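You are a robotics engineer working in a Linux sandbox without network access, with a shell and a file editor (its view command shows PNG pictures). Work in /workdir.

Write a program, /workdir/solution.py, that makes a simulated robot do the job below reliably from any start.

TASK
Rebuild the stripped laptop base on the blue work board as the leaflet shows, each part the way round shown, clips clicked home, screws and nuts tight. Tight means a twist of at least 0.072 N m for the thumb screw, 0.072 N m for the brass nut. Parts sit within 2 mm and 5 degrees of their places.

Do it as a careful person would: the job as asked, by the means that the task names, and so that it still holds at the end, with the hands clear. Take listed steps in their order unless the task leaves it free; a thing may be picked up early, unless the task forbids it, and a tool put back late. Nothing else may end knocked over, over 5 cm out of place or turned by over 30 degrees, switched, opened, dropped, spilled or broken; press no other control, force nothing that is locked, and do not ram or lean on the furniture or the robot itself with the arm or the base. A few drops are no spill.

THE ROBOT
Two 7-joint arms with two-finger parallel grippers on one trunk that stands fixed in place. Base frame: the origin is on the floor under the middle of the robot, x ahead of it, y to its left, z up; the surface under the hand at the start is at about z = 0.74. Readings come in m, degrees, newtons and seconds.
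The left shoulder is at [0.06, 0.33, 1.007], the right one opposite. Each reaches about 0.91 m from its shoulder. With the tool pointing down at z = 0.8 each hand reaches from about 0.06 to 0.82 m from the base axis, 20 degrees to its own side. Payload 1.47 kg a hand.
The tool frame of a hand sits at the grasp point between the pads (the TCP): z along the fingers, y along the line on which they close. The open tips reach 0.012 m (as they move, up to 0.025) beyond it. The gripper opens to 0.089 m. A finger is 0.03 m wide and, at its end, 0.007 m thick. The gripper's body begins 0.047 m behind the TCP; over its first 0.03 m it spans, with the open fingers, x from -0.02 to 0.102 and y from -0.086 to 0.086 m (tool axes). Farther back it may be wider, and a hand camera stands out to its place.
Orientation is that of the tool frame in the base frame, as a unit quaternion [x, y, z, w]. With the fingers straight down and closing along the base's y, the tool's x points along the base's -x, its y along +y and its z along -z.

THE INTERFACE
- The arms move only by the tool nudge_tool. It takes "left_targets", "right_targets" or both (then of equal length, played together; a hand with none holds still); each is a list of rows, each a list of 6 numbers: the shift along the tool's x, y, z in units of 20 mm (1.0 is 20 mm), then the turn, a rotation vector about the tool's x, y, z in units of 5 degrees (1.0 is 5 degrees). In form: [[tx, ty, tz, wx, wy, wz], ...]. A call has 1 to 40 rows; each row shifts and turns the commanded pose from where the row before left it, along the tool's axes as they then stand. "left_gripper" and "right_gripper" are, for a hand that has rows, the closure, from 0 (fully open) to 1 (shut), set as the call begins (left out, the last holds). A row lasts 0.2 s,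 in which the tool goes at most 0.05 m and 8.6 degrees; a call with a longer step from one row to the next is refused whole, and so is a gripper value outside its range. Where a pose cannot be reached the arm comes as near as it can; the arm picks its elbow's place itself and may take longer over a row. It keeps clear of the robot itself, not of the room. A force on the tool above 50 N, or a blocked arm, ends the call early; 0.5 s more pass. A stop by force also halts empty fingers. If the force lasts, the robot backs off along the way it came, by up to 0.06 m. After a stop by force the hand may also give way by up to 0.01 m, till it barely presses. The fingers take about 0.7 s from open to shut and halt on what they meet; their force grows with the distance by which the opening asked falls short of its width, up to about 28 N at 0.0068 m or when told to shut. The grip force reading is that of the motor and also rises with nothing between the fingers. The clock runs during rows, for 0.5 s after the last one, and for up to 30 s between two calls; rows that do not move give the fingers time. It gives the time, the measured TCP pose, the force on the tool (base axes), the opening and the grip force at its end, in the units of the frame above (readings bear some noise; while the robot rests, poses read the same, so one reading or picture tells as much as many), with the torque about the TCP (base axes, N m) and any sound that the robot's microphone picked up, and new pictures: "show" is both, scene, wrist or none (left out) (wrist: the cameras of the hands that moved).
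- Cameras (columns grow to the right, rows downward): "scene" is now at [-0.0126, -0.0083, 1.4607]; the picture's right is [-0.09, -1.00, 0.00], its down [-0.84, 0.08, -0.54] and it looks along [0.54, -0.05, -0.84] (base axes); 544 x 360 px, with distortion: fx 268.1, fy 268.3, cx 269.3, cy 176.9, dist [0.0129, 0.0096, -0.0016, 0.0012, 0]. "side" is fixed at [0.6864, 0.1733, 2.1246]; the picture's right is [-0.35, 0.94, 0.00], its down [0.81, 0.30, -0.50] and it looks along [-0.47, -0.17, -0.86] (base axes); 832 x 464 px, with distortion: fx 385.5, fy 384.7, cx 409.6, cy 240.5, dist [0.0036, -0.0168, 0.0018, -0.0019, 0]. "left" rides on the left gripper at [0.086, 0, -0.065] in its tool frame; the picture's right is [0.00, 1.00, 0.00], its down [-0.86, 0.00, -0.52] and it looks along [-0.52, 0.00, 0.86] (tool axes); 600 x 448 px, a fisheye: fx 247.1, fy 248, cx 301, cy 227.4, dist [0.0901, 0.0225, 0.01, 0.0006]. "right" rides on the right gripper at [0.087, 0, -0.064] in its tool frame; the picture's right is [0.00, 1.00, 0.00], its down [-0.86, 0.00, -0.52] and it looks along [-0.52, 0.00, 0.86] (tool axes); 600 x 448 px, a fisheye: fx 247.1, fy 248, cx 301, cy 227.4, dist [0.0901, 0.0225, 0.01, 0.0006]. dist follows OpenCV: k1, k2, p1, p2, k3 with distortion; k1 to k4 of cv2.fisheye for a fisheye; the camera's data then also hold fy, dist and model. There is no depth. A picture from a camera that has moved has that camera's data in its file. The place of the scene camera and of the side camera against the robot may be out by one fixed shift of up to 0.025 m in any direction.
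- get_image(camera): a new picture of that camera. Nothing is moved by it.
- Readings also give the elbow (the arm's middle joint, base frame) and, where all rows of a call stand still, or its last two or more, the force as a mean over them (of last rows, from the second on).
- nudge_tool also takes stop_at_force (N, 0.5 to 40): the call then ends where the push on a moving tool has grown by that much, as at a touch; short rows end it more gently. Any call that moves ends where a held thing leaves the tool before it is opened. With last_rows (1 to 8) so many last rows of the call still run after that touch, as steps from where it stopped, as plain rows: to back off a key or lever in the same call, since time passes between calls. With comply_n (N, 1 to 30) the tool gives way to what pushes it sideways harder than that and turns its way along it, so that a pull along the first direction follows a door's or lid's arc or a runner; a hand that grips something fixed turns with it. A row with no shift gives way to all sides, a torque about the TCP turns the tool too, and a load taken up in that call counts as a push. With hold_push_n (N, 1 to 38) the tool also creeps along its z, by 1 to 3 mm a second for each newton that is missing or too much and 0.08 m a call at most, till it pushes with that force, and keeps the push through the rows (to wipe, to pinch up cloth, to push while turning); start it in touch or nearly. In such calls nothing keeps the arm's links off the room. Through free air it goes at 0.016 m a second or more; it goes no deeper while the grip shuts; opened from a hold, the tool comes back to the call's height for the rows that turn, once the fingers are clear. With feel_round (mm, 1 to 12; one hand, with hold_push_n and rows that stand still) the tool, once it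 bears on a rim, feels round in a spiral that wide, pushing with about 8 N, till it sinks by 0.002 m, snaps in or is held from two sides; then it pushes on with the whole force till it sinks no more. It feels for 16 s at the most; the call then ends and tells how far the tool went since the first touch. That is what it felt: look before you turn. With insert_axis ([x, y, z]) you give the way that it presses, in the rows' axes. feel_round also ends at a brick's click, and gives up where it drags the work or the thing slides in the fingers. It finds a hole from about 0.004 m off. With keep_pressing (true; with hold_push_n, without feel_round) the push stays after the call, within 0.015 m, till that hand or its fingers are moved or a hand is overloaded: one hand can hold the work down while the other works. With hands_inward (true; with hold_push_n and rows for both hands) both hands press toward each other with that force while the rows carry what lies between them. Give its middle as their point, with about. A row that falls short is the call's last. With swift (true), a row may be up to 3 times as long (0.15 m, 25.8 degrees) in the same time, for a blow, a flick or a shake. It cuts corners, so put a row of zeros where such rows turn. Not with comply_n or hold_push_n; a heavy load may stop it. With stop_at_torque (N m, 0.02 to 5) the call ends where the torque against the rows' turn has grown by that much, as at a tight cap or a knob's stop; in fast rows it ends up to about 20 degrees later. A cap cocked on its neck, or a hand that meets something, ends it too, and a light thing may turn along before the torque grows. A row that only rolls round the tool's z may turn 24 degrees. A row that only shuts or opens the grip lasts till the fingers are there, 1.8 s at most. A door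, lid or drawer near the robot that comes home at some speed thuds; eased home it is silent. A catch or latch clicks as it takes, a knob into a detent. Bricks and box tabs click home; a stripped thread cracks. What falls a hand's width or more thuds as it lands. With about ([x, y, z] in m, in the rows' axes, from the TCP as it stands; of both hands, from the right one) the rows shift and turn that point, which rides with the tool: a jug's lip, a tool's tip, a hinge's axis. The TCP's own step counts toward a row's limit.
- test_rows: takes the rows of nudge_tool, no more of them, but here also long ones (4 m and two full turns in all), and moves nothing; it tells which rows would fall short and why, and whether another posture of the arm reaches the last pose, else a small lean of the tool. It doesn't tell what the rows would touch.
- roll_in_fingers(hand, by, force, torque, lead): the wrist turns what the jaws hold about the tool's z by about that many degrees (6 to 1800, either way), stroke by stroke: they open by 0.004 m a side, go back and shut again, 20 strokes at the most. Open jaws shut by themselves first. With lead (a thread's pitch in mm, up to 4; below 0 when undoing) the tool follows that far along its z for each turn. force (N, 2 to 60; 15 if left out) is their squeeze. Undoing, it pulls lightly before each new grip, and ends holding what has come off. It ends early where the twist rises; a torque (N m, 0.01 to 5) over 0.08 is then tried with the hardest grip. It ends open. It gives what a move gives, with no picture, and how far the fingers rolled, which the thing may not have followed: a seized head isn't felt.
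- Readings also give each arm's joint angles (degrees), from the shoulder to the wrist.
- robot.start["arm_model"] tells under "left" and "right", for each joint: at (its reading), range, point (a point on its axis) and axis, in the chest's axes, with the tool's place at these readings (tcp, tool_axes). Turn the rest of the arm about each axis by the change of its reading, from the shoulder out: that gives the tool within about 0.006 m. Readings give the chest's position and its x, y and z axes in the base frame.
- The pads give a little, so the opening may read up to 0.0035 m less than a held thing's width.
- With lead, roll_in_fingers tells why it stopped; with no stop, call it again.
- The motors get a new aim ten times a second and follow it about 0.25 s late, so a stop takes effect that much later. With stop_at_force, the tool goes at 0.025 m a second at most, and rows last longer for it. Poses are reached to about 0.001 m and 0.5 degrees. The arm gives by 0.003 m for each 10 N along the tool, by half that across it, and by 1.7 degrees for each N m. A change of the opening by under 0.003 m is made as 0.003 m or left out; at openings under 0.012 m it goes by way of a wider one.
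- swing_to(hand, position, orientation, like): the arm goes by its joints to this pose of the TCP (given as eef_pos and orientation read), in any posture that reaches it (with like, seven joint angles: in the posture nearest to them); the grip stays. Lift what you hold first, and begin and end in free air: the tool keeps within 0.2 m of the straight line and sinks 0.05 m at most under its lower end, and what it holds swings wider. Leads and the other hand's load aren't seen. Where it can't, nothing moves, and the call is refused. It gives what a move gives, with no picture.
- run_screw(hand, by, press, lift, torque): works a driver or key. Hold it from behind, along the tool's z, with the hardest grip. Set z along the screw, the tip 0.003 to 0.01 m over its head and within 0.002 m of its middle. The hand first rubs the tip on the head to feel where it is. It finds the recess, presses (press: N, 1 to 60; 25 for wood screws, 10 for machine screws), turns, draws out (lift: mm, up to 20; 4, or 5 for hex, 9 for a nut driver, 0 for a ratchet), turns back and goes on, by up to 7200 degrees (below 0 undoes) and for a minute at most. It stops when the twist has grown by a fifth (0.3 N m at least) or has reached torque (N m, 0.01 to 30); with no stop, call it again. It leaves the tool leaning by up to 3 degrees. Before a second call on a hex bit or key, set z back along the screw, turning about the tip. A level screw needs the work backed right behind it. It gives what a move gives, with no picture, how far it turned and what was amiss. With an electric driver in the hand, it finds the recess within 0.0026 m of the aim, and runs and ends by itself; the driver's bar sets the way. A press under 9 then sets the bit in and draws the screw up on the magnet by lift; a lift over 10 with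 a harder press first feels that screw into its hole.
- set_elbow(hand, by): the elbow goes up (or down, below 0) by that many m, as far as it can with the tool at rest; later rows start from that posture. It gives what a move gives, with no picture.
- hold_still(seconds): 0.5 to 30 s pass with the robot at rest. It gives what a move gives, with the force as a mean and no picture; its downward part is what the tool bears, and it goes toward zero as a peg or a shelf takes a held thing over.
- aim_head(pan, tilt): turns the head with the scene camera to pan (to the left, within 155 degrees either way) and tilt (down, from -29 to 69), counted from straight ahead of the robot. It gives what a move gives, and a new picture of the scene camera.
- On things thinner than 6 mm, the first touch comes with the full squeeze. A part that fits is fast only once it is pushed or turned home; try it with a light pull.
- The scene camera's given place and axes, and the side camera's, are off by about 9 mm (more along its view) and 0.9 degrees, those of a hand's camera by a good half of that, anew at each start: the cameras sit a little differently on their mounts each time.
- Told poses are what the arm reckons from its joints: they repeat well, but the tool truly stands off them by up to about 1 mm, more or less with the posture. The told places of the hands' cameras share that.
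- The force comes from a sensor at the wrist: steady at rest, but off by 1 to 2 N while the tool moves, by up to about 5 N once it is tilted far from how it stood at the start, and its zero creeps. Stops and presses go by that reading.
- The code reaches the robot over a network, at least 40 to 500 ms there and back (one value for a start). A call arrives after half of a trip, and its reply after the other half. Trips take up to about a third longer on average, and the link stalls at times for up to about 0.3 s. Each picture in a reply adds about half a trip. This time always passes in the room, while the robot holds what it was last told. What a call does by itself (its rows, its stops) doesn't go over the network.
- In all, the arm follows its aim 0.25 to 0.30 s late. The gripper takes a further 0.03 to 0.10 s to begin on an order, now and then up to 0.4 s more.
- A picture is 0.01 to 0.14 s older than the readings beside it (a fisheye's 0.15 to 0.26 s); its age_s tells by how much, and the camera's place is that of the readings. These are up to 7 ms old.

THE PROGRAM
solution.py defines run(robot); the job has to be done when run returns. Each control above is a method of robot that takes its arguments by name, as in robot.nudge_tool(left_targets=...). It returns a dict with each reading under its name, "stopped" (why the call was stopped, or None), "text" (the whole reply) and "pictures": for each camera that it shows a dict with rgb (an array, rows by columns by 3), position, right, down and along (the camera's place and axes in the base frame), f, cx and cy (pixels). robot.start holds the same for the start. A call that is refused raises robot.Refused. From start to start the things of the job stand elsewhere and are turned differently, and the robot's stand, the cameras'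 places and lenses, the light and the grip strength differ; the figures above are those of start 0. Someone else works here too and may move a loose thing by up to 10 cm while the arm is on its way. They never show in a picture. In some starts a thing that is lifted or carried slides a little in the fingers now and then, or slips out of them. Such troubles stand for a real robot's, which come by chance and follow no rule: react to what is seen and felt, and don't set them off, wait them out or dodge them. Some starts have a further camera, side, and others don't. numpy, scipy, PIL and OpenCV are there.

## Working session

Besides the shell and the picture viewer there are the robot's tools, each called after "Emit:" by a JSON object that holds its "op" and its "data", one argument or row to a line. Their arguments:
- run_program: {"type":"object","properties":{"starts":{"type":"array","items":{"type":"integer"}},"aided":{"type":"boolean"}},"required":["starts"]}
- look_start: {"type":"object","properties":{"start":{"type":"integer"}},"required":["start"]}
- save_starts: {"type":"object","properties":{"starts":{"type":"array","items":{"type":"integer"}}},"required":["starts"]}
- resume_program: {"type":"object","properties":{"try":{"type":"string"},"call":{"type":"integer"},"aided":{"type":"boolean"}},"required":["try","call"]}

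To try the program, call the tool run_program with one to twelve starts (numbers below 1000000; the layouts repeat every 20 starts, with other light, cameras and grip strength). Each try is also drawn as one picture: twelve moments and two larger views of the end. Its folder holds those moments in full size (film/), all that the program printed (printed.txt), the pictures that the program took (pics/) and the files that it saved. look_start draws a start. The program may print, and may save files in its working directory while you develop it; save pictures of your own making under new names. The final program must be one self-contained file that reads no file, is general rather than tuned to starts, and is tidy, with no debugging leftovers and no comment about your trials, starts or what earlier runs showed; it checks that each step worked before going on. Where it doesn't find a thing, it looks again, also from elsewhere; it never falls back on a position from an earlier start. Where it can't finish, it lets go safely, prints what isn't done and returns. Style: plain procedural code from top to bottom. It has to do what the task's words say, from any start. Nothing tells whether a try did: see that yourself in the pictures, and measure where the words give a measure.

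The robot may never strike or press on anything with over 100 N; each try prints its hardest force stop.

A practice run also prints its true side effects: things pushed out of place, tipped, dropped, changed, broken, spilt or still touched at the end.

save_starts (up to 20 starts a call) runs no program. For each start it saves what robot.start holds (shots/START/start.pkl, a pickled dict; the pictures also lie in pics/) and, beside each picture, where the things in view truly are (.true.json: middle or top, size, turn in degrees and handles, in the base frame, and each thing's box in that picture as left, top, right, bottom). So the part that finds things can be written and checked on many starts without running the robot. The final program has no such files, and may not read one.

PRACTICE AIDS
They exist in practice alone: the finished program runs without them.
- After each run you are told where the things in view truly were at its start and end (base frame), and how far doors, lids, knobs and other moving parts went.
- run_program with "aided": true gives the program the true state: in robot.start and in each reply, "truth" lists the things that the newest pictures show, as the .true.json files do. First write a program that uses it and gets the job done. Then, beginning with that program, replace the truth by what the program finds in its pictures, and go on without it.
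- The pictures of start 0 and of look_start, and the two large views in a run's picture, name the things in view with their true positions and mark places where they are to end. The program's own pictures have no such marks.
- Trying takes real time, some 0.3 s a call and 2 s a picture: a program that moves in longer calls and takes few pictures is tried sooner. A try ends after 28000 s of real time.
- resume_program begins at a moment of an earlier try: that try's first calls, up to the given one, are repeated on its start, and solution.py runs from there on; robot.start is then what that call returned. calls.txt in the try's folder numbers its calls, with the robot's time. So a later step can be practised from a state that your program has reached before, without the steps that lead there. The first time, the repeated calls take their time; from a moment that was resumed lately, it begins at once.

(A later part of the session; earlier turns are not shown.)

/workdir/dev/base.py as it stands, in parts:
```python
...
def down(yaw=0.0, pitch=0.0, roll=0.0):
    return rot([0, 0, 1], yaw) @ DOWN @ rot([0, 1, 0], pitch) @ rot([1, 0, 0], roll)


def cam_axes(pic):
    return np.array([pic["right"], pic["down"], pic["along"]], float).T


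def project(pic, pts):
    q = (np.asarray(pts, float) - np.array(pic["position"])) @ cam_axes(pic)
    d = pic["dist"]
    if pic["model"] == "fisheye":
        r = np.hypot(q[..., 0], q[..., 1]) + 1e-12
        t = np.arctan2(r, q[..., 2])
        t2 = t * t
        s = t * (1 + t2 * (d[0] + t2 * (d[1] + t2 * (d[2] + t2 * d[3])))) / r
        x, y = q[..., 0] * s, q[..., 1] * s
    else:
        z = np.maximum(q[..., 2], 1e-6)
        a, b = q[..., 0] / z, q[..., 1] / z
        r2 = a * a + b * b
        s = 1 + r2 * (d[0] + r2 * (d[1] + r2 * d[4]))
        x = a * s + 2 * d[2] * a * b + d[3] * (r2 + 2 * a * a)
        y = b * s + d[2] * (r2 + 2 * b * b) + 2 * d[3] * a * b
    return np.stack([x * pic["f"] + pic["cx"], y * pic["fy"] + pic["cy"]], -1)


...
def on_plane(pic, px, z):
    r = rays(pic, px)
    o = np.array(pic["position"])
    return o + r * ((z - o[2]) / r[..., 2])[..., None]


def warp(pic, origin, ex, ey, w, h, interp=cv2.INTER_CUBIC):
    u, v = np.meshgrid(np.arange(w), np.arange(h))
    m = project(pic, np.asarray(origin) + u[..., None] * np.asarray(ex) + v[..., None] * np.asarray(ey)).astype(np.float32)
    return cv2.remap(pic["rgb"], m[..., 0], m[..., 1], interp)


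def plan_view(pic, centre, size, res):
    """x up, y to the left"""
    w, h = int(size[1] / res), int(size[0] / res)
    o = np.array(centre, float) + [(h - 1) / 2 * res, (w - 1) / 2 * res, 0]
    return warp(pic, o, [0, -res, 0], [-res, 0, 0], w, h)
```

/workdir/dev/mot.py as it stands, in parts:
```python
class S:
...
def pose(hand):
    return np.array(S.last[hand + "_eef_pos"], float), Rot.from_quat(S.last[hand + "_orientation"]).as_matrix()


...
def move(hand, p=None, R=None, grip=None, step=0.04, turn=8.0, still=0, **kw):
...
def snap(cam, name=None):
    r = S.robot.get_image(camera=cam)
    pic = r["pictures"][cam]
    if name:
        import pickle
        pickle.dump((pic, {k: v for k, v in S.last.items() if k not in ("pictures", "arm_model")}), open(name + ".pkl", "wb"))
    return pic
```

```bash
cd /workdir; head -45 runs/005_start0/printed.txt | cut -c1-110; cat > dev/ba.py <<'E'
import sys,glob,pickle; sys.path.insert(0,'/workdir/dev')
from base import *
from scipy.optimize import least_squares
from scipy.sparse import lil_matrix
def load(run,hand):
    out=[]
    for f in sorted(glob.glob(f'/workdir/runs/{run}/s*_{hand}.pkl')):
        pic,st=pickle.load(open(f,'rb')); pic['name']=f.split('/')[-1][:4]
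        pic['tcp']=np.array(st[hand+'_eef_pos']); pic['R']=Rot.from_quat(st[hand+'_orientation']).as_matrix()
        out.append(pic)
    return out
def feats(pic,z=0.753,res=0.0005):
    c=np.array(pic['position']); h=c[2]-z
    m=on_plane(pic,[300,170],z); S=min(0.5,3.0*h); res=max(res,h/330)
    n=int(S/res); im=plan_view(pic,m,(n*res+1e-9,n*res+1e-9),res)
    g=cv2.cvtColor(im,cv2.COLOR_RGB2GRAY)
    kp,de=cv2.SIFT_create(contrastThreshold=0.02).detectAndCompute(g,None)
    uv=np.array([k.pt for k in kp])-0.25
    P=np.c_[m[0]+((n-1)/2-uv[:,1])*res,m[1]+((n-1)/2-uv[:,0])*res,np.full(len(uv),z)]
    px=project(pic,P); sz=np.array([k.size for k in kp])*res
    ok=(px[:,1]>8)&(np.hypot(px[:,0]-300,px[:,1]-227)<285)&((px[:,1]<255)|((np.abs(px[:,0]-300)<80)&(px[:,1]<330)))&(sz<0.012)
    return P[ok],px[ok],de[ok],np.array([k.angle for k in kp])[ok]
def tracks(pics):
    F=[feats(p) for p in pics]
    par={}
    def find(a):
        while par.setdefault(a,a)!=a: a=par[a]
        return a
    for i in range(len(pics)):
        for j in range(i):
            d=np.linalg.norm(F[i][0][:,None]-F[j][0][None],axis=2)
            D=np.sqrt(np.maximum(0,(F[i][2]**2).sum(1)[:,None]+(F[j][2]**2).sum(1)[None]-2*F[i][2]@F[j][2].T))
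            D[d>0.025]=1e4
            D[np.abs((F[i][3][:,None]-F[j][3][None]+180)%360-180)>20]=1e4
            o=np.argsort(D,1)[:,:2]; b=D.argmin(0)
            for a in range(len(D)):
                if D[a,o[a,0]]<170 and D[a,o[a,0]]<0.6*D[a,o[a,1]] and b[o[a,0]]==a:
                    par[find((i,a))]=find((j,o[a,0]))
    T={}
    for k in list(par): T.setdefault(find(k),[]).append(k)
    T=[t for t in T.values() if len(t)>=3 and len({i for i,_ in t})==len(t)]
    obs=[(i,n,*F[i][1][a]) for n,t in enumerate(T) for i,a in t]
    X=np.array([np.mean([F[i][0][a] for i,a in t],0) for t in T])
    return np.array(obs),X
def corrected(pic,g,v=np.zeros(6)):
    A=cam_axes(pic); q=dict(pic)
    q['position']=np.array(pic['position'])+A@g[:3]*1e-3+v[:3]*1e-3
    B=Rot.from_rotvec(v[3:]*1e-2).as_matrix()@A@Rot.from_rotvec(g[3:6]*1e-2).as_matrix()
    q['right'],q['down'],q['along']=B.T
    q['f']=pic['f']+g[6];q['fy']=pic['fy']+g[7];q['cx']=pic['cx']+g[8];q['cy']=pic['cy']+g[9]
    q['dist']=np.array(pic['dist'])+[g[10]*1e-2,0,0,0]
    return q
def solve(pics,obs,X,intr=True,sp=0.3,sr=0.05):
    N=len(pics); vi=obs[:,0].astype(int); pi=obs[:,1].astype(int); px=obs[:,2:]
    g=np.zeros(11); V=np.zeros((N,6)); X=X.copy()
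    import scipy.sparse as sps, scipy.sparse.linalg as spl
    def res(g,V,X):
        r=np.zeros((len(obs),2))
        for i,p in enumerate(pics):
            m=vi==i; r[m]=project(corrected(p,g,V[i]),X[pi[m]])-px[m]
        return r
    for it in range(14):
        r=res(g,V,X); e=np.linalg.norm(r,axis=1); c=max(0.5,4*0.6**it)
        w=np.repeat(1/np.sqrt(1+(e/c)**2)/0.4,2); rows=np.arange(2*len(obs))
        I=[];Jc=[];D=[]
        for k in range(11):
            d=np.zeros(11);d[k]=1e-3; I.append(rows);Jc.append(np.full(len(rows),k));D.append((res(g+d,V,X)-r).ravel()/1e-3*w)
        for k in range(6):
            d=np.zeros(6);d[k]=1e-3; I.append(rows);Jc.append(11+np.repeat(vi,2)*6+k);D.append((res(g,V+d,X)-r).ravel()/1e-3*w)
        for k in range(3):
            d=np.zeros(3);d[k]=1e-6; I.append(rows);Jc.append(11+N*6+np.repeat(pi,2)*3+k);D.append((res(g,V,X+d)-r).ravel()/1e-3*w)
        n=11+N*6+X.size
        J=sps.csr_matrix((np.concatenate(D),(np.concatenate(I),np.concatenate(Jc))),shape=(len(rows),n))
        pr=np.r_[[1/8]*3,[1/1.5]*3,[1/5 if intr else 1e3]*5,np.tile([1/sp]*3+[1/(sr*1.745)]*3,N),np.full(X.size,1e-3)]**2
        x0=np.r_[g,V.ravel(),np.zeros(X.size)]
        H=(J.T@J+sps.diags(pr)).tocsc()
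        lu=spl.splu(H); dx=-lu.solve(J.T@(r.ravel()*w)+pr*x0)
        g=g+dx[:11];V=V+dx[11:11+N*6].reshape(N,6);X=X+dx[11+N*6:].reshape(-1,3)*1e-3
    sd=np.sqrt(np.diag(lu.solve(np.eye(n,11))[:11]))
    return g,V,X,e,sd
if __name__=='__main__':
    np.set_printoptions(precision=3,suppress=True,linewidth=150)
    allp=[]
    for hand in('left','right'):
        pics=load(sys.argv[1],hand)
        print(np.mean([p['R'].T@(p['position']-p['tcp']) for p in pics],0)*1000, np.mean([p['R'].T@cam_axes(p) for p in pics],0).round(4).tolist())
        obs,X=tracks(pics); print(len(obs),len(X))
        for intr in(True,False):
            g,V,X2,e,sd=solve(pics,obs,X,intr)
            print(hand,g,'\n  sd',sd,'\n  med',np.median(e),'V sd',V.std(0))
        allp+=[corrected(p,g,v) for p,v in zip(pics,V)]
        pickle.dump((g,V,X2),open(f'/workdir/dev/ba_{hand}.pkl','wb'))
    pickle.dump(allp,open(f'/workdir/dev/cal_{sys.argv[1]}.pkl','wb'))
E
time python3 dev/ba.py 005_start0
```

```text
0 left (0.47, -0.02) 0.97 0 0.0007 None [29.3, 29.8, 7.6, 87.0, -4.2, 63.5, -142.3]
1 left (0.47, -0.02) 0.97 -45 0.0007 None [23.5, 35.6, 24.4, 80.7, -15.1, 67.0, -175.6]
2 left (0.47, -0.02) 0.97 -90 0.0194 None [-1.6, 85.8, 107.4, 82.4, -88.1, 107.6, -175.5]
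3 left (0.47, -0.02) 0.97 -135 0.0803 None [-1.6, 85.6, 107.2, 82.2, -88.0, 107.7, -175.5]
4 left (0.47, -0.02) 0.97 -180 0.1296 None [-1.6, 85.6, 107.2, 82.2, -87.9, 107.7, -175.5]
5 left (0.47, -0.02) 0.97 -90 0.0194 None [-1.6, 85.6, 107.2, 82.2, -87.9, 107.7, -175.5]
6 left (0.45, 0.05) 0.97 -90 0.0966 None [-1.7, 85.5, 107.0, 82.1, -87.5, 108.1, -175.7]
7 left (0.45, 0.05) 0.97 -45 0.001 None [-18.9, 98.9, 115.2, 90.8, -75.9, 103.2, -149.0]
8 left (0.45, 0.05) 0.97 -45 0.0012 None [-11.7, 76.3, 100.1, 96.0, -95.5, 114.4, -144.1]
9 left (0.33, 0.27) 0.865 0 0.0009 None [-79.4, 96.7, 98.4, 143.6, -87.3, 100.1, -116.4]
10 left (0.33, 0.2) 0.865 0 0.0008 None [-65.6, 95.2, 98.3, 139.8, -87.0, 99.5, -105.7]
11 left (0.33, 0.12) 0.865 0 0.0007 None [-50.0, 93.5, 97.6, 132.9, -87.4, 98.2, -97.0]
12 left (0.33, 0.04) 0.865 0 0.0008 None [-35.0, 92.1, 97.0, 124.1, -88.1, 96.7, -91.3]
13 left (0.33, -0.06) 0.865 0 0.0006 None [-15.8, 90.7, 96.1, 107.9, -88.5, 96.0, -87.7]
14 left (0.4, -0.06) 0.865 0 0.0005 None [-12.9, 90.2, 95.8, 95.7, -89.5, 95.7, -97.3]
15 left (0.4, 0.03) 0.865 0 0.001 None [-29.3, 91.4, 96.6, 110.0, -89.0, 96.6, -99.5]
16 left (0.4, 0.125) 0.865 0 0.0013 None [-45.9, 92.4, 97.2, 120.7, -88.5, 97.7, -105.1]
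17 left (0.4, 0.26) 0.865 0 0.001 None [-68.7, 94.6, 97.8, 129.5, -88.6, 98.5, -119.4]
18 left (0.46, 0.35) 0.865 0 0.0008 None [-71.6, 94.0, 97.9, 117.5, -89.9, 99.2, -134.4]
19 left (0.46, 0.26) 0.865 0 0.0012 None [-60.5, 93.4, 97.6, 116.6, -89.7, 98.2, -124.2]
20 left (0.46, 0.13) 0.865 0 0.0006 None [-41.3, 92.1, 97.0, 109.0, -89.7, 97.3, -112.4]
21 left (0.46, 0.04) 0.865 0 0.0007 None [-26.3, 90.9, 96.3, 98.7, -90.0, 96.4, -107.7]
22 left (0.46, -0.03) 0.865 0 0.0006 None [-13.8, 90.1, 95.9, 87.8, -90.3, 95.9, -106.0]
23 left (0.46, -0.1) 0.865 0 0.0005 None [-0.2, 89.3, 95.4, 73.7, -90.9, 95.4, -106.4]
24 left (0.525, -0.1) 0.865 0 0.0004 None [10.4, 87.4, 93.0, 50.1, -89.9, 93.9, -119.4]
25 left (0.525, -0.03) 0.865 0 0.0006 None [-6.0, 88.9, 95.3, 69.8, -91.1, 95.6, -116.1]
26 left (0.525, 0.04) 0.865 0 0.0007 None [-19.2, 90.0, 95.9, 82.5, -90.8, 95.8, -117.0]
27 left (0.525, 0.135) 0.865 0 0.0005 None [-34.3, 90.9, 96.5, 93.4, -90.3, 96.7, -121.1]
28 left (0.525, 0.25) 0.865 0 0.0009 None [-50.6, 91.8, 97.0, 101.3, -90.5, 97.1, -129.2]
29 left (0.58, 0.25) 0.9 -90 0.04 None [-45.5, 93.5, 101.1, 102.9, -91.1, 101.5, -175.5]
30 left (0.575, 0.28) 0.865 -90 0.0271 None [-45.5, 93.5, 101.1, 102.9, -91.0, 101.5, -175.4]
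31 left (0.575, 0.2) 0.865 -90 0.0896 None [-45.5, 93.5, 101.1, 102.9, -91.0, 101.5, -175.4]
32 left (0.575, 0.12) 0.865 -90 0.1677 None [-45.5, 93.5, 101.1, 102.9, -91.0, 101.5, -175.4]
33 left (0.575, 0.04) 0.865 -90 0.2444 None [-45.2, 93.5, 101.0, 102.8, -91.1, 101.3, -175.2]
34 left (0.575, -0.04) 0.865 -90 0.3189 None [-44.6, 93.3, 100.8, 102.6, -91.0, 101.2, -175.3]
35 left (0.44, -0.02) 0.865 -90 0.1552 None [-27.1, 93.5, 99.4, 104.8, -91.0, 100.3, -175.4]
36 left (0.44, 0.08) 0.865 -90 0.0788 None [-27.3, 93.6, 99.2, 105.2, -91.0, 100.2, -175.2]
37 left (0.44, 0.2) 0.865 -90 0.0927 None [-30.8, 87.3, 94.8, 109.1, -86.3, 93.8, -175.3]
38 left (0.44, 0.33) 0.865 -90 0.2073 None [-30.6, 93.7, 98.8, 109.6, -90.8, 99.6, -175.2]
39 right (0.47, -0.15) 0.97 0 0.0005 None [-100.3, -34.3, 109.2, 107.3, 36.0, 65.0, 175.4]
40 right (0.47, -0.15) 0.97 45 0.0005 None [-96.1, -30.8, 113.6, 107.4, 31.7, 63.2, 140.3]
41 right (0.47, -0.15) 0.97 90 0.0008 None [-85.5, -16.3, 114.7, 118.4, 18.0, 55.7, 109.8]
42 right (0.47, -0.15) 0.97 135 0.0013 None [-79.3, 9.8, 115.4, 132.0, -11.5, 53.0, 88.4]
43 right (0.47, -0.15) 0.97 180 0.0007 None [-85.2, 31.0, 118.1, 140.9, -31.5, 59.1, 54.1]
44 right (0.47, -0.15) 0.97 90 0.0013 None [-82.1, -19.3, 110.6, 118.0, 21.0, 56.9, 107.7]
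[ 86.688   0.196 -65.099] [[-0.001, -0.8567, -0.5157], [1.0, -0.0005, -0.0011], [0.0007, -0.5157, 0.8568]]
9081 1776
left [ 2.826 -2.892 -3.485 -0.314 -0.564  0.542  0.158 -0.169 -1.124  0.577 -0.064] 
  sd [0.142 0.326 0.522 0.082 0.076 0.043 0.24  0.275 0.248 0.268 0.047] 
  med 0.135882624260461 V sd [0.492 0.509 0.231 0.082 0.05  0.132]
left [ 3.102 -3.332 -3.317 -0.215 -0.287  0.551  0.    -0.    -0.    -0.    -0.   ] 
  sd [0.12  0.303 0.481 0.044 0.047 0.042 0.001 0.001 0.001 0.001 0.001] 
  med 0.1375450283775271 V sd [0.506 0.513 0.226 0.082 0.049 0.135]
[ 86.796   0.425 -64.927] [[-0.0008, -0.8564, -0.5162], [1.0, -0.0015, 0.0009], [-0.0015, -0.5162, 0.8564]]
2688 677
right [-0.181  6.678  9.379 -0.747 -0.282  0.619 -0.02  -0.253 -1.083 -0.256 -0.048] 
  sd [0.12  0.3   0.471 0.085 0.074 0.046 0.235 0.262 0.276 0.307 0.048] 
  med 0.227083088777939 V sd [0.265 0.291 0.28  0.042 0.037 0.071]
right [ 0.152  6.649  9.261 -0.863 -0.058  0.653  0.    -0.    -0.    -0.    -0.   ] 
  sd [0.09  0.271 0.435 0.044 0.043 0.046 0.001 0.001 0.001 0.001 0.001] 
  med 0.2345891207239899 V sd [0.265 0.306 0.296 0.044 0.034 0.072]
real	0m49.233s
user	1m11.885s
sys	0m1.550s
```

```bash
cd /workdir; cat > dev/view.py <<'E'
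import sys,glob,pickle; sys.path.insert(0,'/workdir/dev')
from base import *
def cal(run='005_start0'): return pickle.load(open(f'/workdir/dev/cal_{run}.pkl','rb'))
def byname(P,n): return [p for p in P if p['name']==n][0]
def visible(p,c):
    px=project(p,c); return px[1]>15 and np.hypot(px[0]-300,px[1]-227)<280 and (px[1]<255 or (abs(px[0]-300)<80 and px[1]<330))
def nearest(P,c,n=1):
    Q=[p for p in P if visible(p,c)]
    return sorted(Q,key=lambda p:np.linalg.norm(np.array(p['position'])-c))[:n]
def ticks(im,c,size,res,step=10,o=(0,0)):
    im=im.copy();h,w=im.shape[:2]
    for x in range(int(np.ceil((c[0]-o[0]-size[0]/2)*1000/step))*step,int((c[0]-o[0]+size[0]/2)*1000)+1,step):
        v=int(round((h-1)/2-(x/1000+o[0]-c[0])/res)); cv2.line(im,(0,v),(8,v),(255,255,0)); cv2.putText(im,str(x),(9,v+4),0,0.38,(255,255,0))
        for y in range(int(np.ceil((c[1]-o[1]-size[1]/2)*1000/step))*step,int((c[1]-o[1]+size[1]/2)*1000)+1,step):
            u=int(round((w-1)/2-(y/1000+o[1]-c[1])/res)); cv2.circle(im,(u,v),1,(255,0,255),-1)
    for y in range(int(np.ceil((c[1]-o[1]-size[1]/2)*1000/step))*step,int((c[1]-o[1]+size[1]/2)*1000)+1,step):
        u=int(round((w-1)/2-(y/1000+o[1]-c[1])/res)); cv2.line(im,(u,0),(u,8),(255,255,0)); cv2.putText(im,str(y),(u-12,20),0,0.38,(255,255,0))
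    return im
def gam(im,g=0.7): return (255*(im/255.)**g).astype(np.uint8)
def pv(p,c,size,res,step=10,o=(0,0),g=0.75):
    im=ticks(gam(plan_view(p,c,size,res),g),c,size,res,step,o)
    d=(np.array(p['position'])-c)*1000
    cv2.putText(im,f"{p.get('name','')} z{c[2]*1000:.0f} cam {d[0]:.0f},{d[1]:.0f},{d[2]:.0f}",(30,im.shape[0]-5),0,0.4,(0,255,255))
    return im
def sheet(ims,cols,path='/tmp/a.png'):
    h=max(i.shape[0] for i in ims);w=max(i.shape[1] for i in ims)
    ims=[np.pad(i,((0,h-i.shape[0]+2),(0,w-i.shape[1]+2),(0,0))) for i in ims]
    while len(ims)%cols: ims.append(ims[0]*0)
    cv2.imwrite(path,np.vstack([np.hstack(ims[i:i+cols]) for i in range(0,len(ims),cols)])[:,:,::-1])
def mosaic(P,c,size,res):
    w,h=int(size[1]/res),int(size[0]/res); u,v=np.meshgrid(np.arange(w),np.arange(h))
    X=np.stack([c[0]+((h-1)/2-v)*res,c[1]+((w-1)/2-u)*res,np.full(u.shape,c[2])],-1)
    best=np.full((h,w),1e9); out=np.zeros((h,w,3),np.uint8)
    for p in P:
        px=project(p,X).astype(np.float32); d=np.linalg.norm(X-p['position'],axis=2)
        ok=(px[...,1]>5)&(px[...,1]<255)&(np.hypot(px[...,0]-300,px[...,1]-227)<280)&(d<best)
        out[ok]=cv2.remap(p['rgb'],px[...,0],px[...,1],cv2.INTER_CUBIC)[ok]; best[ok]=d[ok]
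    return out
E
cat > /tmp/m.py <<'E'
import sys; sys.path.insert(0,'/workdir/dev')
from view import *
P=cal()
c=np.array([0.49,-0.085,0.752]);size=(0.25,0.34);res=0.0002
sheet([ticks(gam(mosaic(P,c,size,res),0.65),c,size,res,10,(0.49,-0.085))],1)
E
python3 /tmp/m.py
```

```text
(no output)
```

View /tmp/a.png

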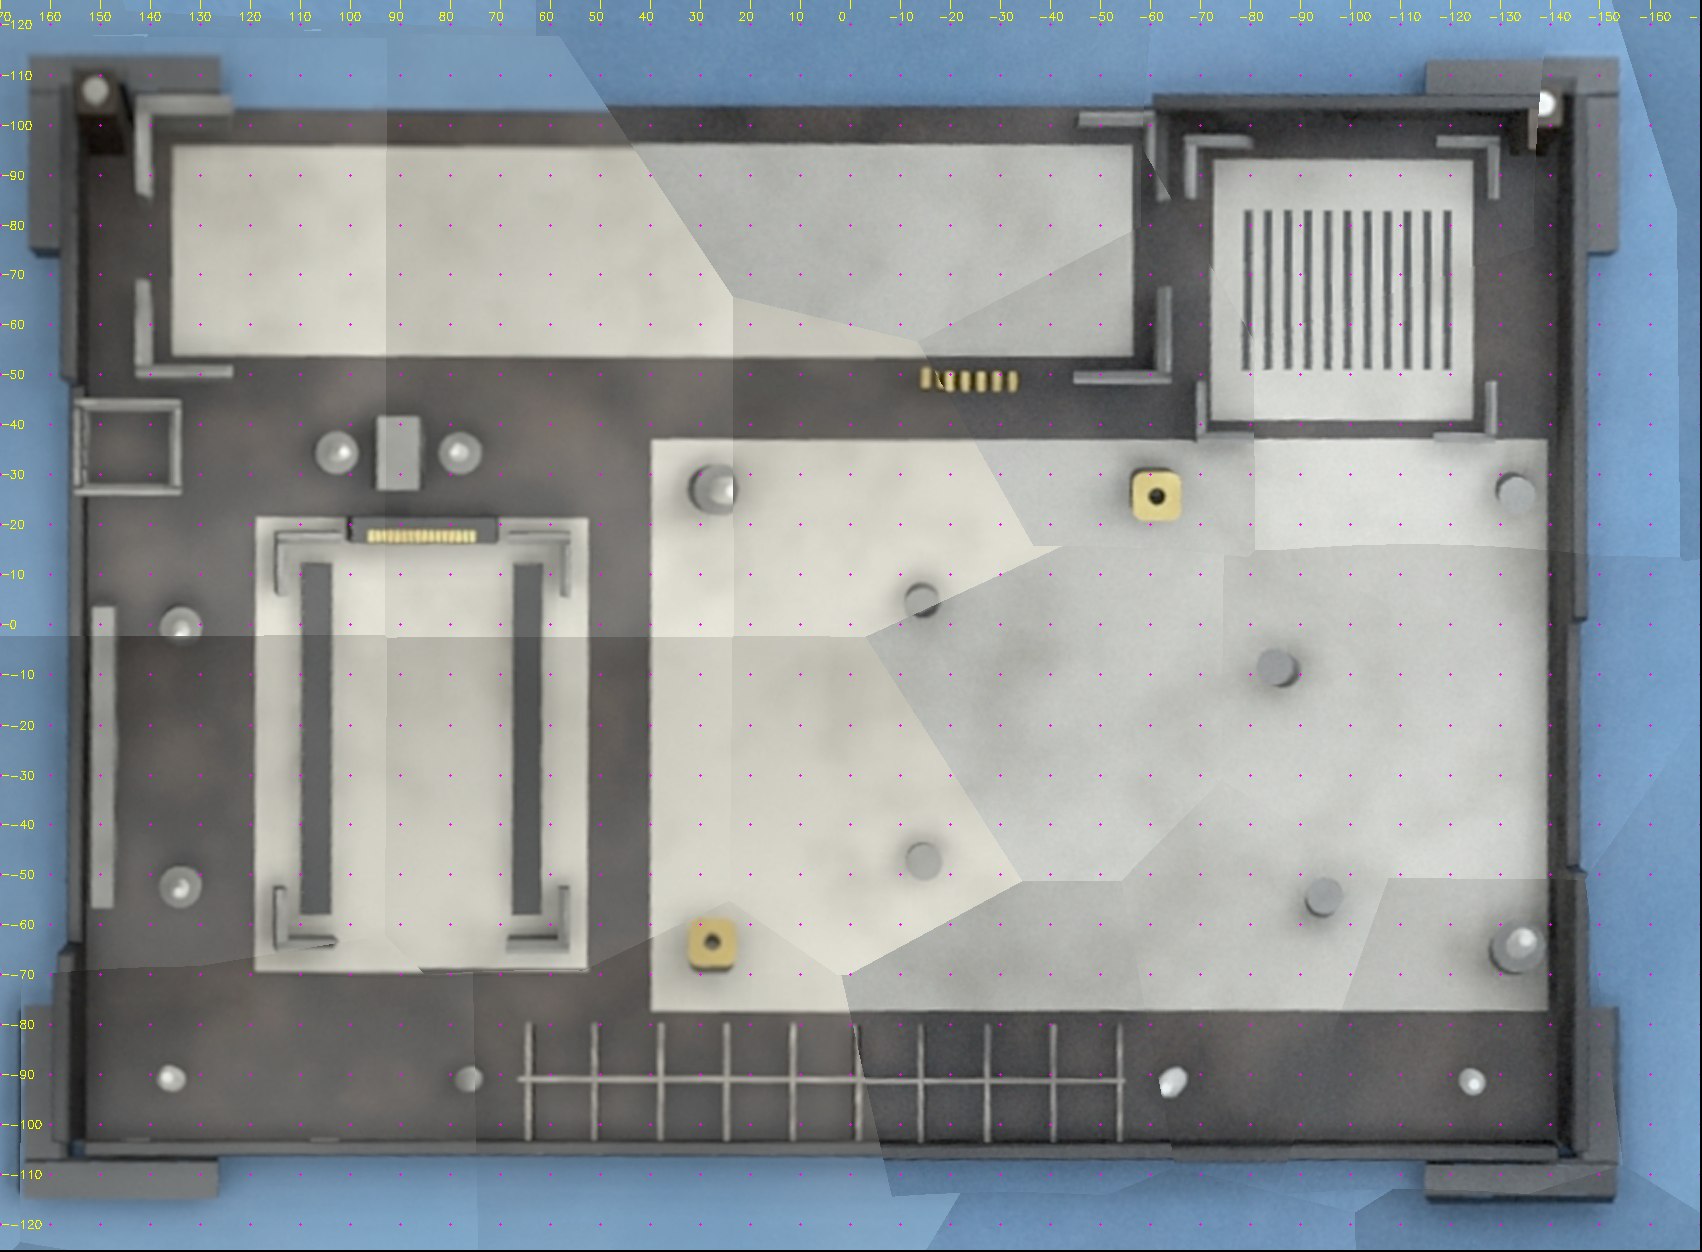

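```bash
cd /workdir; cat > /tmp/m.py <<'E'
import sys; sys.path.insert(0,'/workdir/dev')
from view import *
P=cal()
c=np.array([0.558,-0.37,0.764]);size=(0.12,0.19);res=0.00022
ims=[pv(byname(P,n),c,size,res,10,(0.558,-0.37)) for n in ('s068','s070','s061','s058')]
sheet(ims,2)
E
python3 /tmp/m.py
```

```text
(no output)
```

View /tmp/a.png

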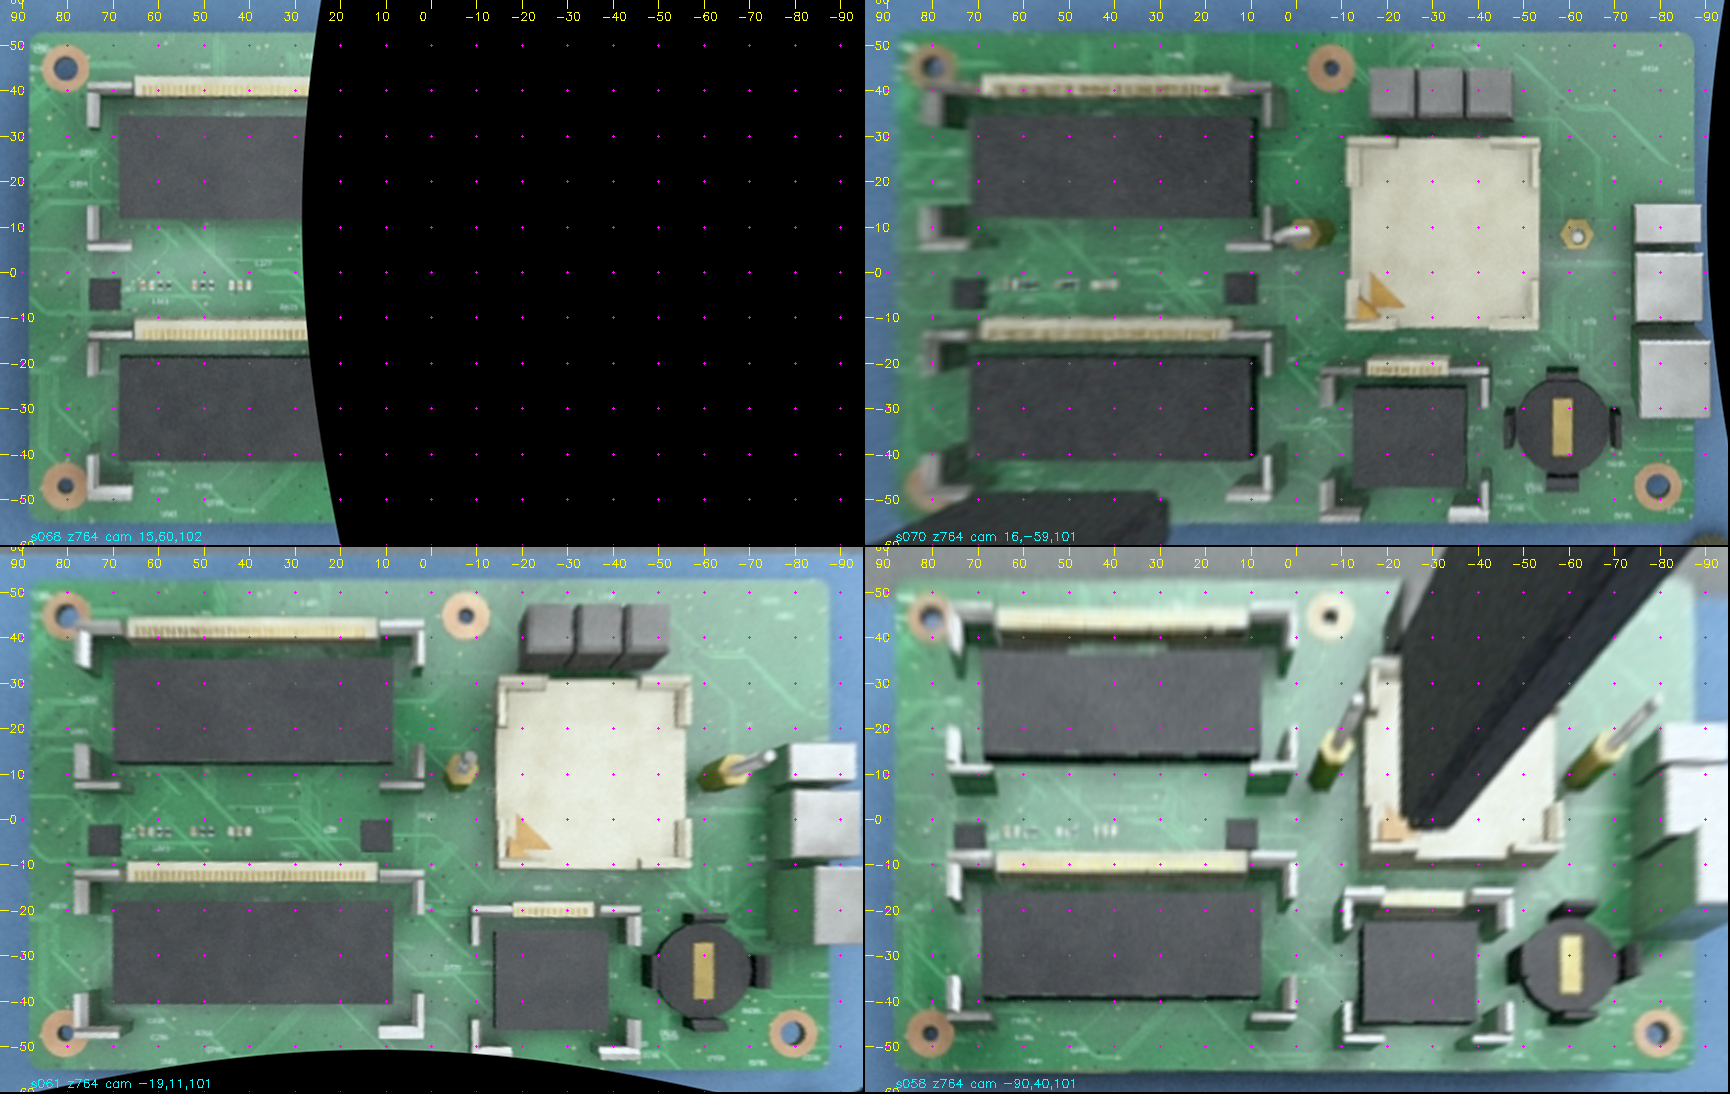

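```bash
cd /workdir; cat > /tmp/m.py <<'E'
import sys; sys.path.insert(0,'/workdir/dev')
from view import *
P=cal()
def views(c,size,res,n=3,step=5):
    c=np.array(c); Q=nearest(P,c,8); out=[Q[0]]
    while len(out)<n:
        u=lambda p:(np.array(p['position'])-c)/np.linalg.norm(np.array(p['position'])-c)
        out.append(max([q for q in Q if all(q is not o for o in out)],key=lambda q:min(np.linalg.norm(u(q)-u(o)) for o in out)/np.linalg.norm(np.array(q['position'])-c)**1.2))
    return [pv(p,c,size,res,step,c[:2]) for p in out]
ims=[]
for c in ([0.312,0.243,0.761],[0.487,0.357,0.754],[0.314,-0.292,0.758],[0.342,0.12,0.760],[0.418,0.265,0.758],[0.335,-0.218,0.758],[0.335,-0.152,0.758],[0.281,0.273,0.746]):
    ims+=views(c,(0.042,0.042),0.00015)
sheet(ims,6)
E
python3 /tmp/m.py
```

```text
Traceback (most recent call last):
  File "/tmp/m.py", line 12, in <module>
    ims+=views(c,(0.042,0.042),0.00015)
         ~~~~~^^^^^^^^^^^^^^^^^^^^^^^^^
  File "/tmp/m.py", line 8, in views
    out.append(max([q for q in Q if all(q is not o for o in out)],key=lambda q:min(np.linalg.norm(u(q)-u(o)) for o in out)/np.linalg.norm(np.array(q['position'])-c)**1.2))
               ~~~^^^^^^^^^^^^^^^^^^^^^^^^^^^^^^^^^^^^^^^^^^^^^^^^^^^^^^^^^^^^^^^^^^^^^^^^^^^^^^^^^^^^^^^^^^^^^^^^^^^^^^^^^^^^^^^^^^^^^^^^^^^^^^^^^^^^^^^^^^^^^^^^^^^^^^^^
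ValueError: max() iterable argument is empty
```

View /tmp/a.png

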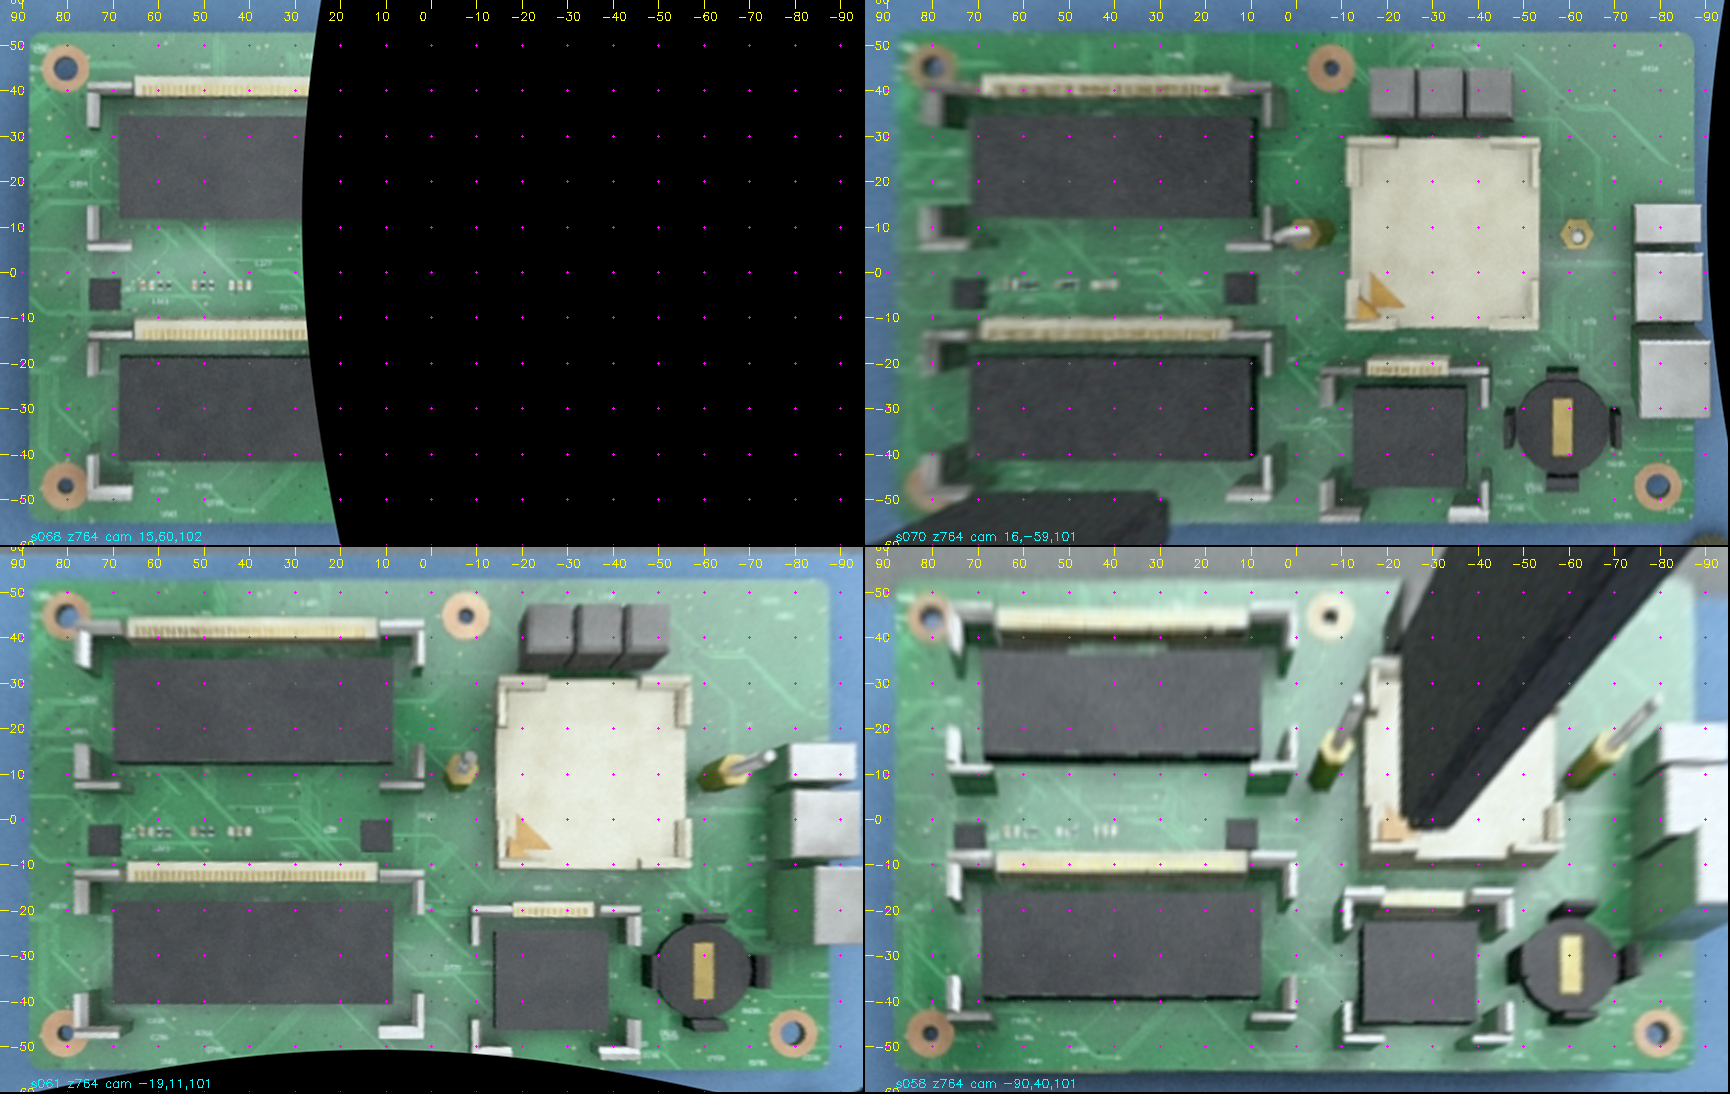

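```bash
cd /workdir; cat > dev/t1.py <<'E'

def run(robot):
    S.robot, S.last = robot, robot.start
    k = 0
    def look(hand, c, z, yaw, pitch=0, roll=0, back=0.0):
        nonlocal k
        R = down(yaw, pitch, roll)
        p = np.array([c[0], c[1], z]) - R @ np.array([0.086 - back, 0, -0.065])
        r = move(hand, p, R, still=2)
        e = np.linalg.norm(pose(hand)[0] - p)
        if e > 0.003 or r["stopped"]: print(k, hand, c, z, yaw, round(e, 4), r["stopped"], r[hand + "_joint angles"])
        snap(hand, f"s{k:03d}_{hand}")
        k += 1
    move("right", [0.4, -0.5, 1.05])
    h = "left"
    for yaw, pi, ro in ((0, 0, 0), (45, 0, 25), (90, 20, 0), (135, 0, -20), (180, 0, 0)):
        look(h, (0.45, 0.05), 0.95, yaw, pi, ro)
    for c in ((0.49, 0.03), (0.42, 0.03), (0.425, 0.125), (0.382, 0.252), (0.418, 0.265), (0.312, 0.243), (0.342, 0.12)):
        look(h, c, 0.868, 180, back=0.075)
    for c in ((0.342, 0.12), (0.312, 0.243), (0.382, 0.252), (0.487, 0.357), (0.425, 0.125), (0.51, 0.135), (0.51, 0.03)):
        look(h, c, 0.868, 90, back=0.075)
    for c in ((0.51, 0.135), (0.59, 0.27), (0.59, 0.15)):
        look(h, c, 0.868, 90, back=0.0)
    for c in ((0.59, 0.2), (0.487, 0.357), (0.418, 0.265), (0.312, 0.243), (0.335, 0.04), (0.42, 0.03), (0.52, 0.03)):
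        look(h, c, 0.868, 0, back=0.075)
    for c in ((0.487, 0.357), (0.418, 0.265), (0.382, 0.252), (0.312, 0.243), (0.342, 0.12)):
        look(h, c, 0.85, 0)
    move(h, [0.4, 0.45, 1.05], down())
    h = "right"
    for yaw, pi, ro in ((0, 0, 0), (45, 0, 25), (90, 20, 0), (135, 0, -20), (180, 0, 0)):
        look(h, (0.45, -0.2), 0.95, yaw, pi, ro)
    for c in ((0.44, -0.17), (0.335, -0.19), (0.37, -0.315), (0.44, -0.34), (0.351, -0.508)):
        look(h, c, 0.872, 180, back=0.075)
    for c in ((0.351, -0.508), (0.314, -0.292), (0.38, -0.31), (0.44, -0.34), (0.55, -0.18)):
        look(h, c, 0.872, 90, back=0.075)
    look(h, (0.55, -0.4), 0.885, 90, back=0.075)
    for c in ((0.55, -0.18), (0.44, -0.34), (0.37, -0.315), (0.351, -0.508), (0.335, -0.19)):
        look(h, c, 0.872, 0, back=0.075)
    for c in ((0.335, -0.152), (0.335, -0.218), (0.351, -0.508), (0.37, -0.30)):
        look(h, c, 0.86, 0)
    move(h, [0.4, -0.45, 1.05], down())
E
cat dev/base.py dev/mot.py dev/t1.py > solution.py
```

```text
(no output)
```

Emit:
{"op": "run_program", "data": {
  "starts": [0]
}}

```text
start 0: the program ran to its end; ended at 131 s after 121 calls; force stops 0; side effects: none; picture: runs/006_start0/film.png
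truly, at the start (base frame, m): laptop speaker middle [0.382, 0.252, 0.754], turned -95.0 degrees; laptop speaker middle [0.452, 0.357, 0.754], turned -94.0 degrees; red port card middle [0.425, 0.125, 0.76], turned -90.0 degrees; orange switch card middle [0.418, 0.265, 0.76], turned -90.0 degrees; laptop mainboard middle [0.558, -0.37, 0.77], turned -90.0 degrees; socket processor middle [0.335, -0.152, 0.757], turned -90.0 degrees; laptop heat sink middle [0.41, -0.315, 0.761], turned -90.0 degrees; laptop fan middle [0.351, -0.508, 0.753], turned 88.0 degrees; power jack middle [0.312, 0.243, 0.754], turned -163.0 degrees; small drive middle [0.51, 0.135, 0.752], turned -90.0 degrees; thumb screw middle [0.487, 0.357, 0.754], turned 87.0 degrees; thumb screw middle [0.281, 0.273, 0.746], turned -34.0 degrees; brass nut middle [0.485, -0.466, 0.753], turned -30.0 degrees; brass nut middle [0.314, -0.292, 0.753], turned -47.0 degrees; laptop memory middle [0.335, 0.038, 0.758], turned -90.0 degrees; laptop memory middle [0.335, -0.064, 0.758], turned -90.0 degrees
truly, at the end (base frame, m): laptop speaker middle [0.382, 0.252, 0.754], turned -95.0 degrees; laptop speaker middle [0.452, 0.357, 0.754], turned -94.0 degrees; red port card middle [0.425, 0.125, 0.76], turned -90.0 degrees; orange switch card middle [0.418, 0.265, 0.76], turned -90.0 degrees; laptop mainboard middle [0.558, -0.37, 0.77], turned -90.0 degrees; socket processor middle [0.335, -0.152, 0.757], turned -90.0 degrees; laptop heat sink middle [0.41, -0.315, 0.761], turned -90.0 degrees; laptop fan middle [0.351, -0.508, 0.753], turned 88.0 degrees; power jack middle [0.312, 0.243, 0.754], turned -163.0 degrees; small drive middle [0.51, 0.135, 0.752], turned -90.0 degrees; thumb screw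 middle [0.487, 0.357, 0.754], turned 87.0 degrees; thumb screw middle [0.281, 0.273, 0.746], turned -34.0 degrees; brass nut middle [0.485, -0.466, 0.753], turned -30.0 degrees; brass nut middle [0.314, -0.292, 0.753], turned -47.0 degrees; laptop memory middle [0.335, 0.038, 0.758], turned -90.0 degrees; laptop memory middle [0.335, -0.064, 0.758], turned -90.0 degrees
```

```bash
cd /workdir; cat runs/006_start0/printed.txt; python3 dev/ba.py 006_start0
```

```text
[ 86.209   0.106 -65.245] [[-0.0009, -0.856, -0.5169], [1.0, -0.0012, 0.0003], [-0.0009, -0.5169, 0.856]]
2824 590
left [ 2.801 -2.588 -4.098 -0.135 -0.663  0.395  0.336  0.139 -0.849  0.101 -0.06 ] 
  sd [0.107 0.322 0.509 0.1   0.083 0.043 0.294 0.322 0.314 0.343 0.061] 
  med 0.17804931888198422 V sd [0.173 0.177 0.219 0.025 0.024 0.043]
left [ 2.996 -2.659 -3.947 -0.116 -0.455  0.401  0.    -0.    -0.    -0.    -0.   ] 
  sd [0.075 0.297 0.468 0.044 0.037 0.043 0.001 0.001 0.001 0.001 0.001] 
  med 0.18061040153137486 V sd [0.168 0.187 0.219 0.025 0.023 0.045]
[ 86.6     0.254 -64.885] [[-0.0011, -0.856, -0.517], [1.0, -0.0013, 0.0001], [-0.0008, -0.517, 0.856]]
1043 289
right [-0.165  6.395  9.156 -0.878  0.009  0.571  0.599  0.479 -0.408 -0.381 -0.159] 
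  sd [0.158 0.372 0.56  0.145 0.133 0.067 0.433 0.466 0.513 0.569 0.098] 
  med 0.22617830067562386 V sd [0.107 0.122 0.155 0.019 0.016 0.024]
right [-0.087  6.582  9.354 -0.918  0.11   0.582  0.    -0.    -0.    -0.    -0.   ] 
  sd [0.101 0.309 0.494 0.065 0.059 0.066 0.001 0.001 0.001 0.001 0.001] 
  med 0.22732993451790176 V sd [0.097 0.126 0.159 0.019 0.016 0.026]
```

```bash
cd /workdir; cat >> dev/view.py <<'E'
def allcal(runs=('005_start0','006_start0')):
    out=[]
    for k,r in enumerate(runs):
        for p in cal(r):
            p['name']='abcdefg'[k]+p['name'][1:]; out.append(p)
    return out
def facing(p,c,size,res):
    c=np.array(c,float); d=c-p['position']; d/=np.linalg.norm(d)
    up=np.array([0,0,1.]) if d[2]>-0.97 else np.array([1.,0,0])
    ex=np.cross(d,up); ex/=np.linalg.norm(ex); ey=np.cross(d,ex)
    n=int(size/res); return c-(ex+ey)*res*(n-1)/2,ex*res,ey*res,n
def fv(p,c,size,res,g=0.75):
    o,ex,ey,n=facing(p,c,size,res)
    im=gam(warp(p,o,ex,ey,n,n,cv2.INTER_LANCZOS4),g); d=(np.array(p['position'])-c)*1000
    cv2.putText(im,f"{p.get('name','')} {d[0]:.0f},{d[1]:.0f},{d[2]:.0f}",(3,n-5),0,0.4,(0,255,255)); return im
def spread(P,c,n):
    c=np.array(c); Q=nearest(P,c,14); u=lambda p:(np.array(p['position'])-c)/np.linalg.norm(np.array(p['position'])-c)
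    out=[max(Q,key=lambda q:u(q)[2]**3/np.linalg.norm(np.array(q['position'])-c))]
    while len(out)<n:
        out.append(max(Q,key=lambda q:min(np.linalg.norm(u(q)-u(o)) for o in out)/np.linalg.norm(np.array(q['position'])-c)**2))
    return out
E
cat > /tmp/m.py <<'E'
import sys; sys.path.insert(0,'/workdir/dev')
from view import *
P=allcal()
ims=[]
for c,s in (([0.312,0.243,0.761],0.035),([0.487,0.357,0.754],0.03),([0.314,-0.292,0.758],0.03),([0.342,0.12,0.760],0.035),([0.418,0.265,0.758],0.045)):
    Q=spread(P,c,5)
    ims+=[pv(Q[0],np.array(c),(s,s),s/290,5,c[:2])]+[fv(q,c,s,s/290) for q in Q[1:]]
sheet(ims,5)
E
python3 /tmp/m.py
```

```text
(no output)
```

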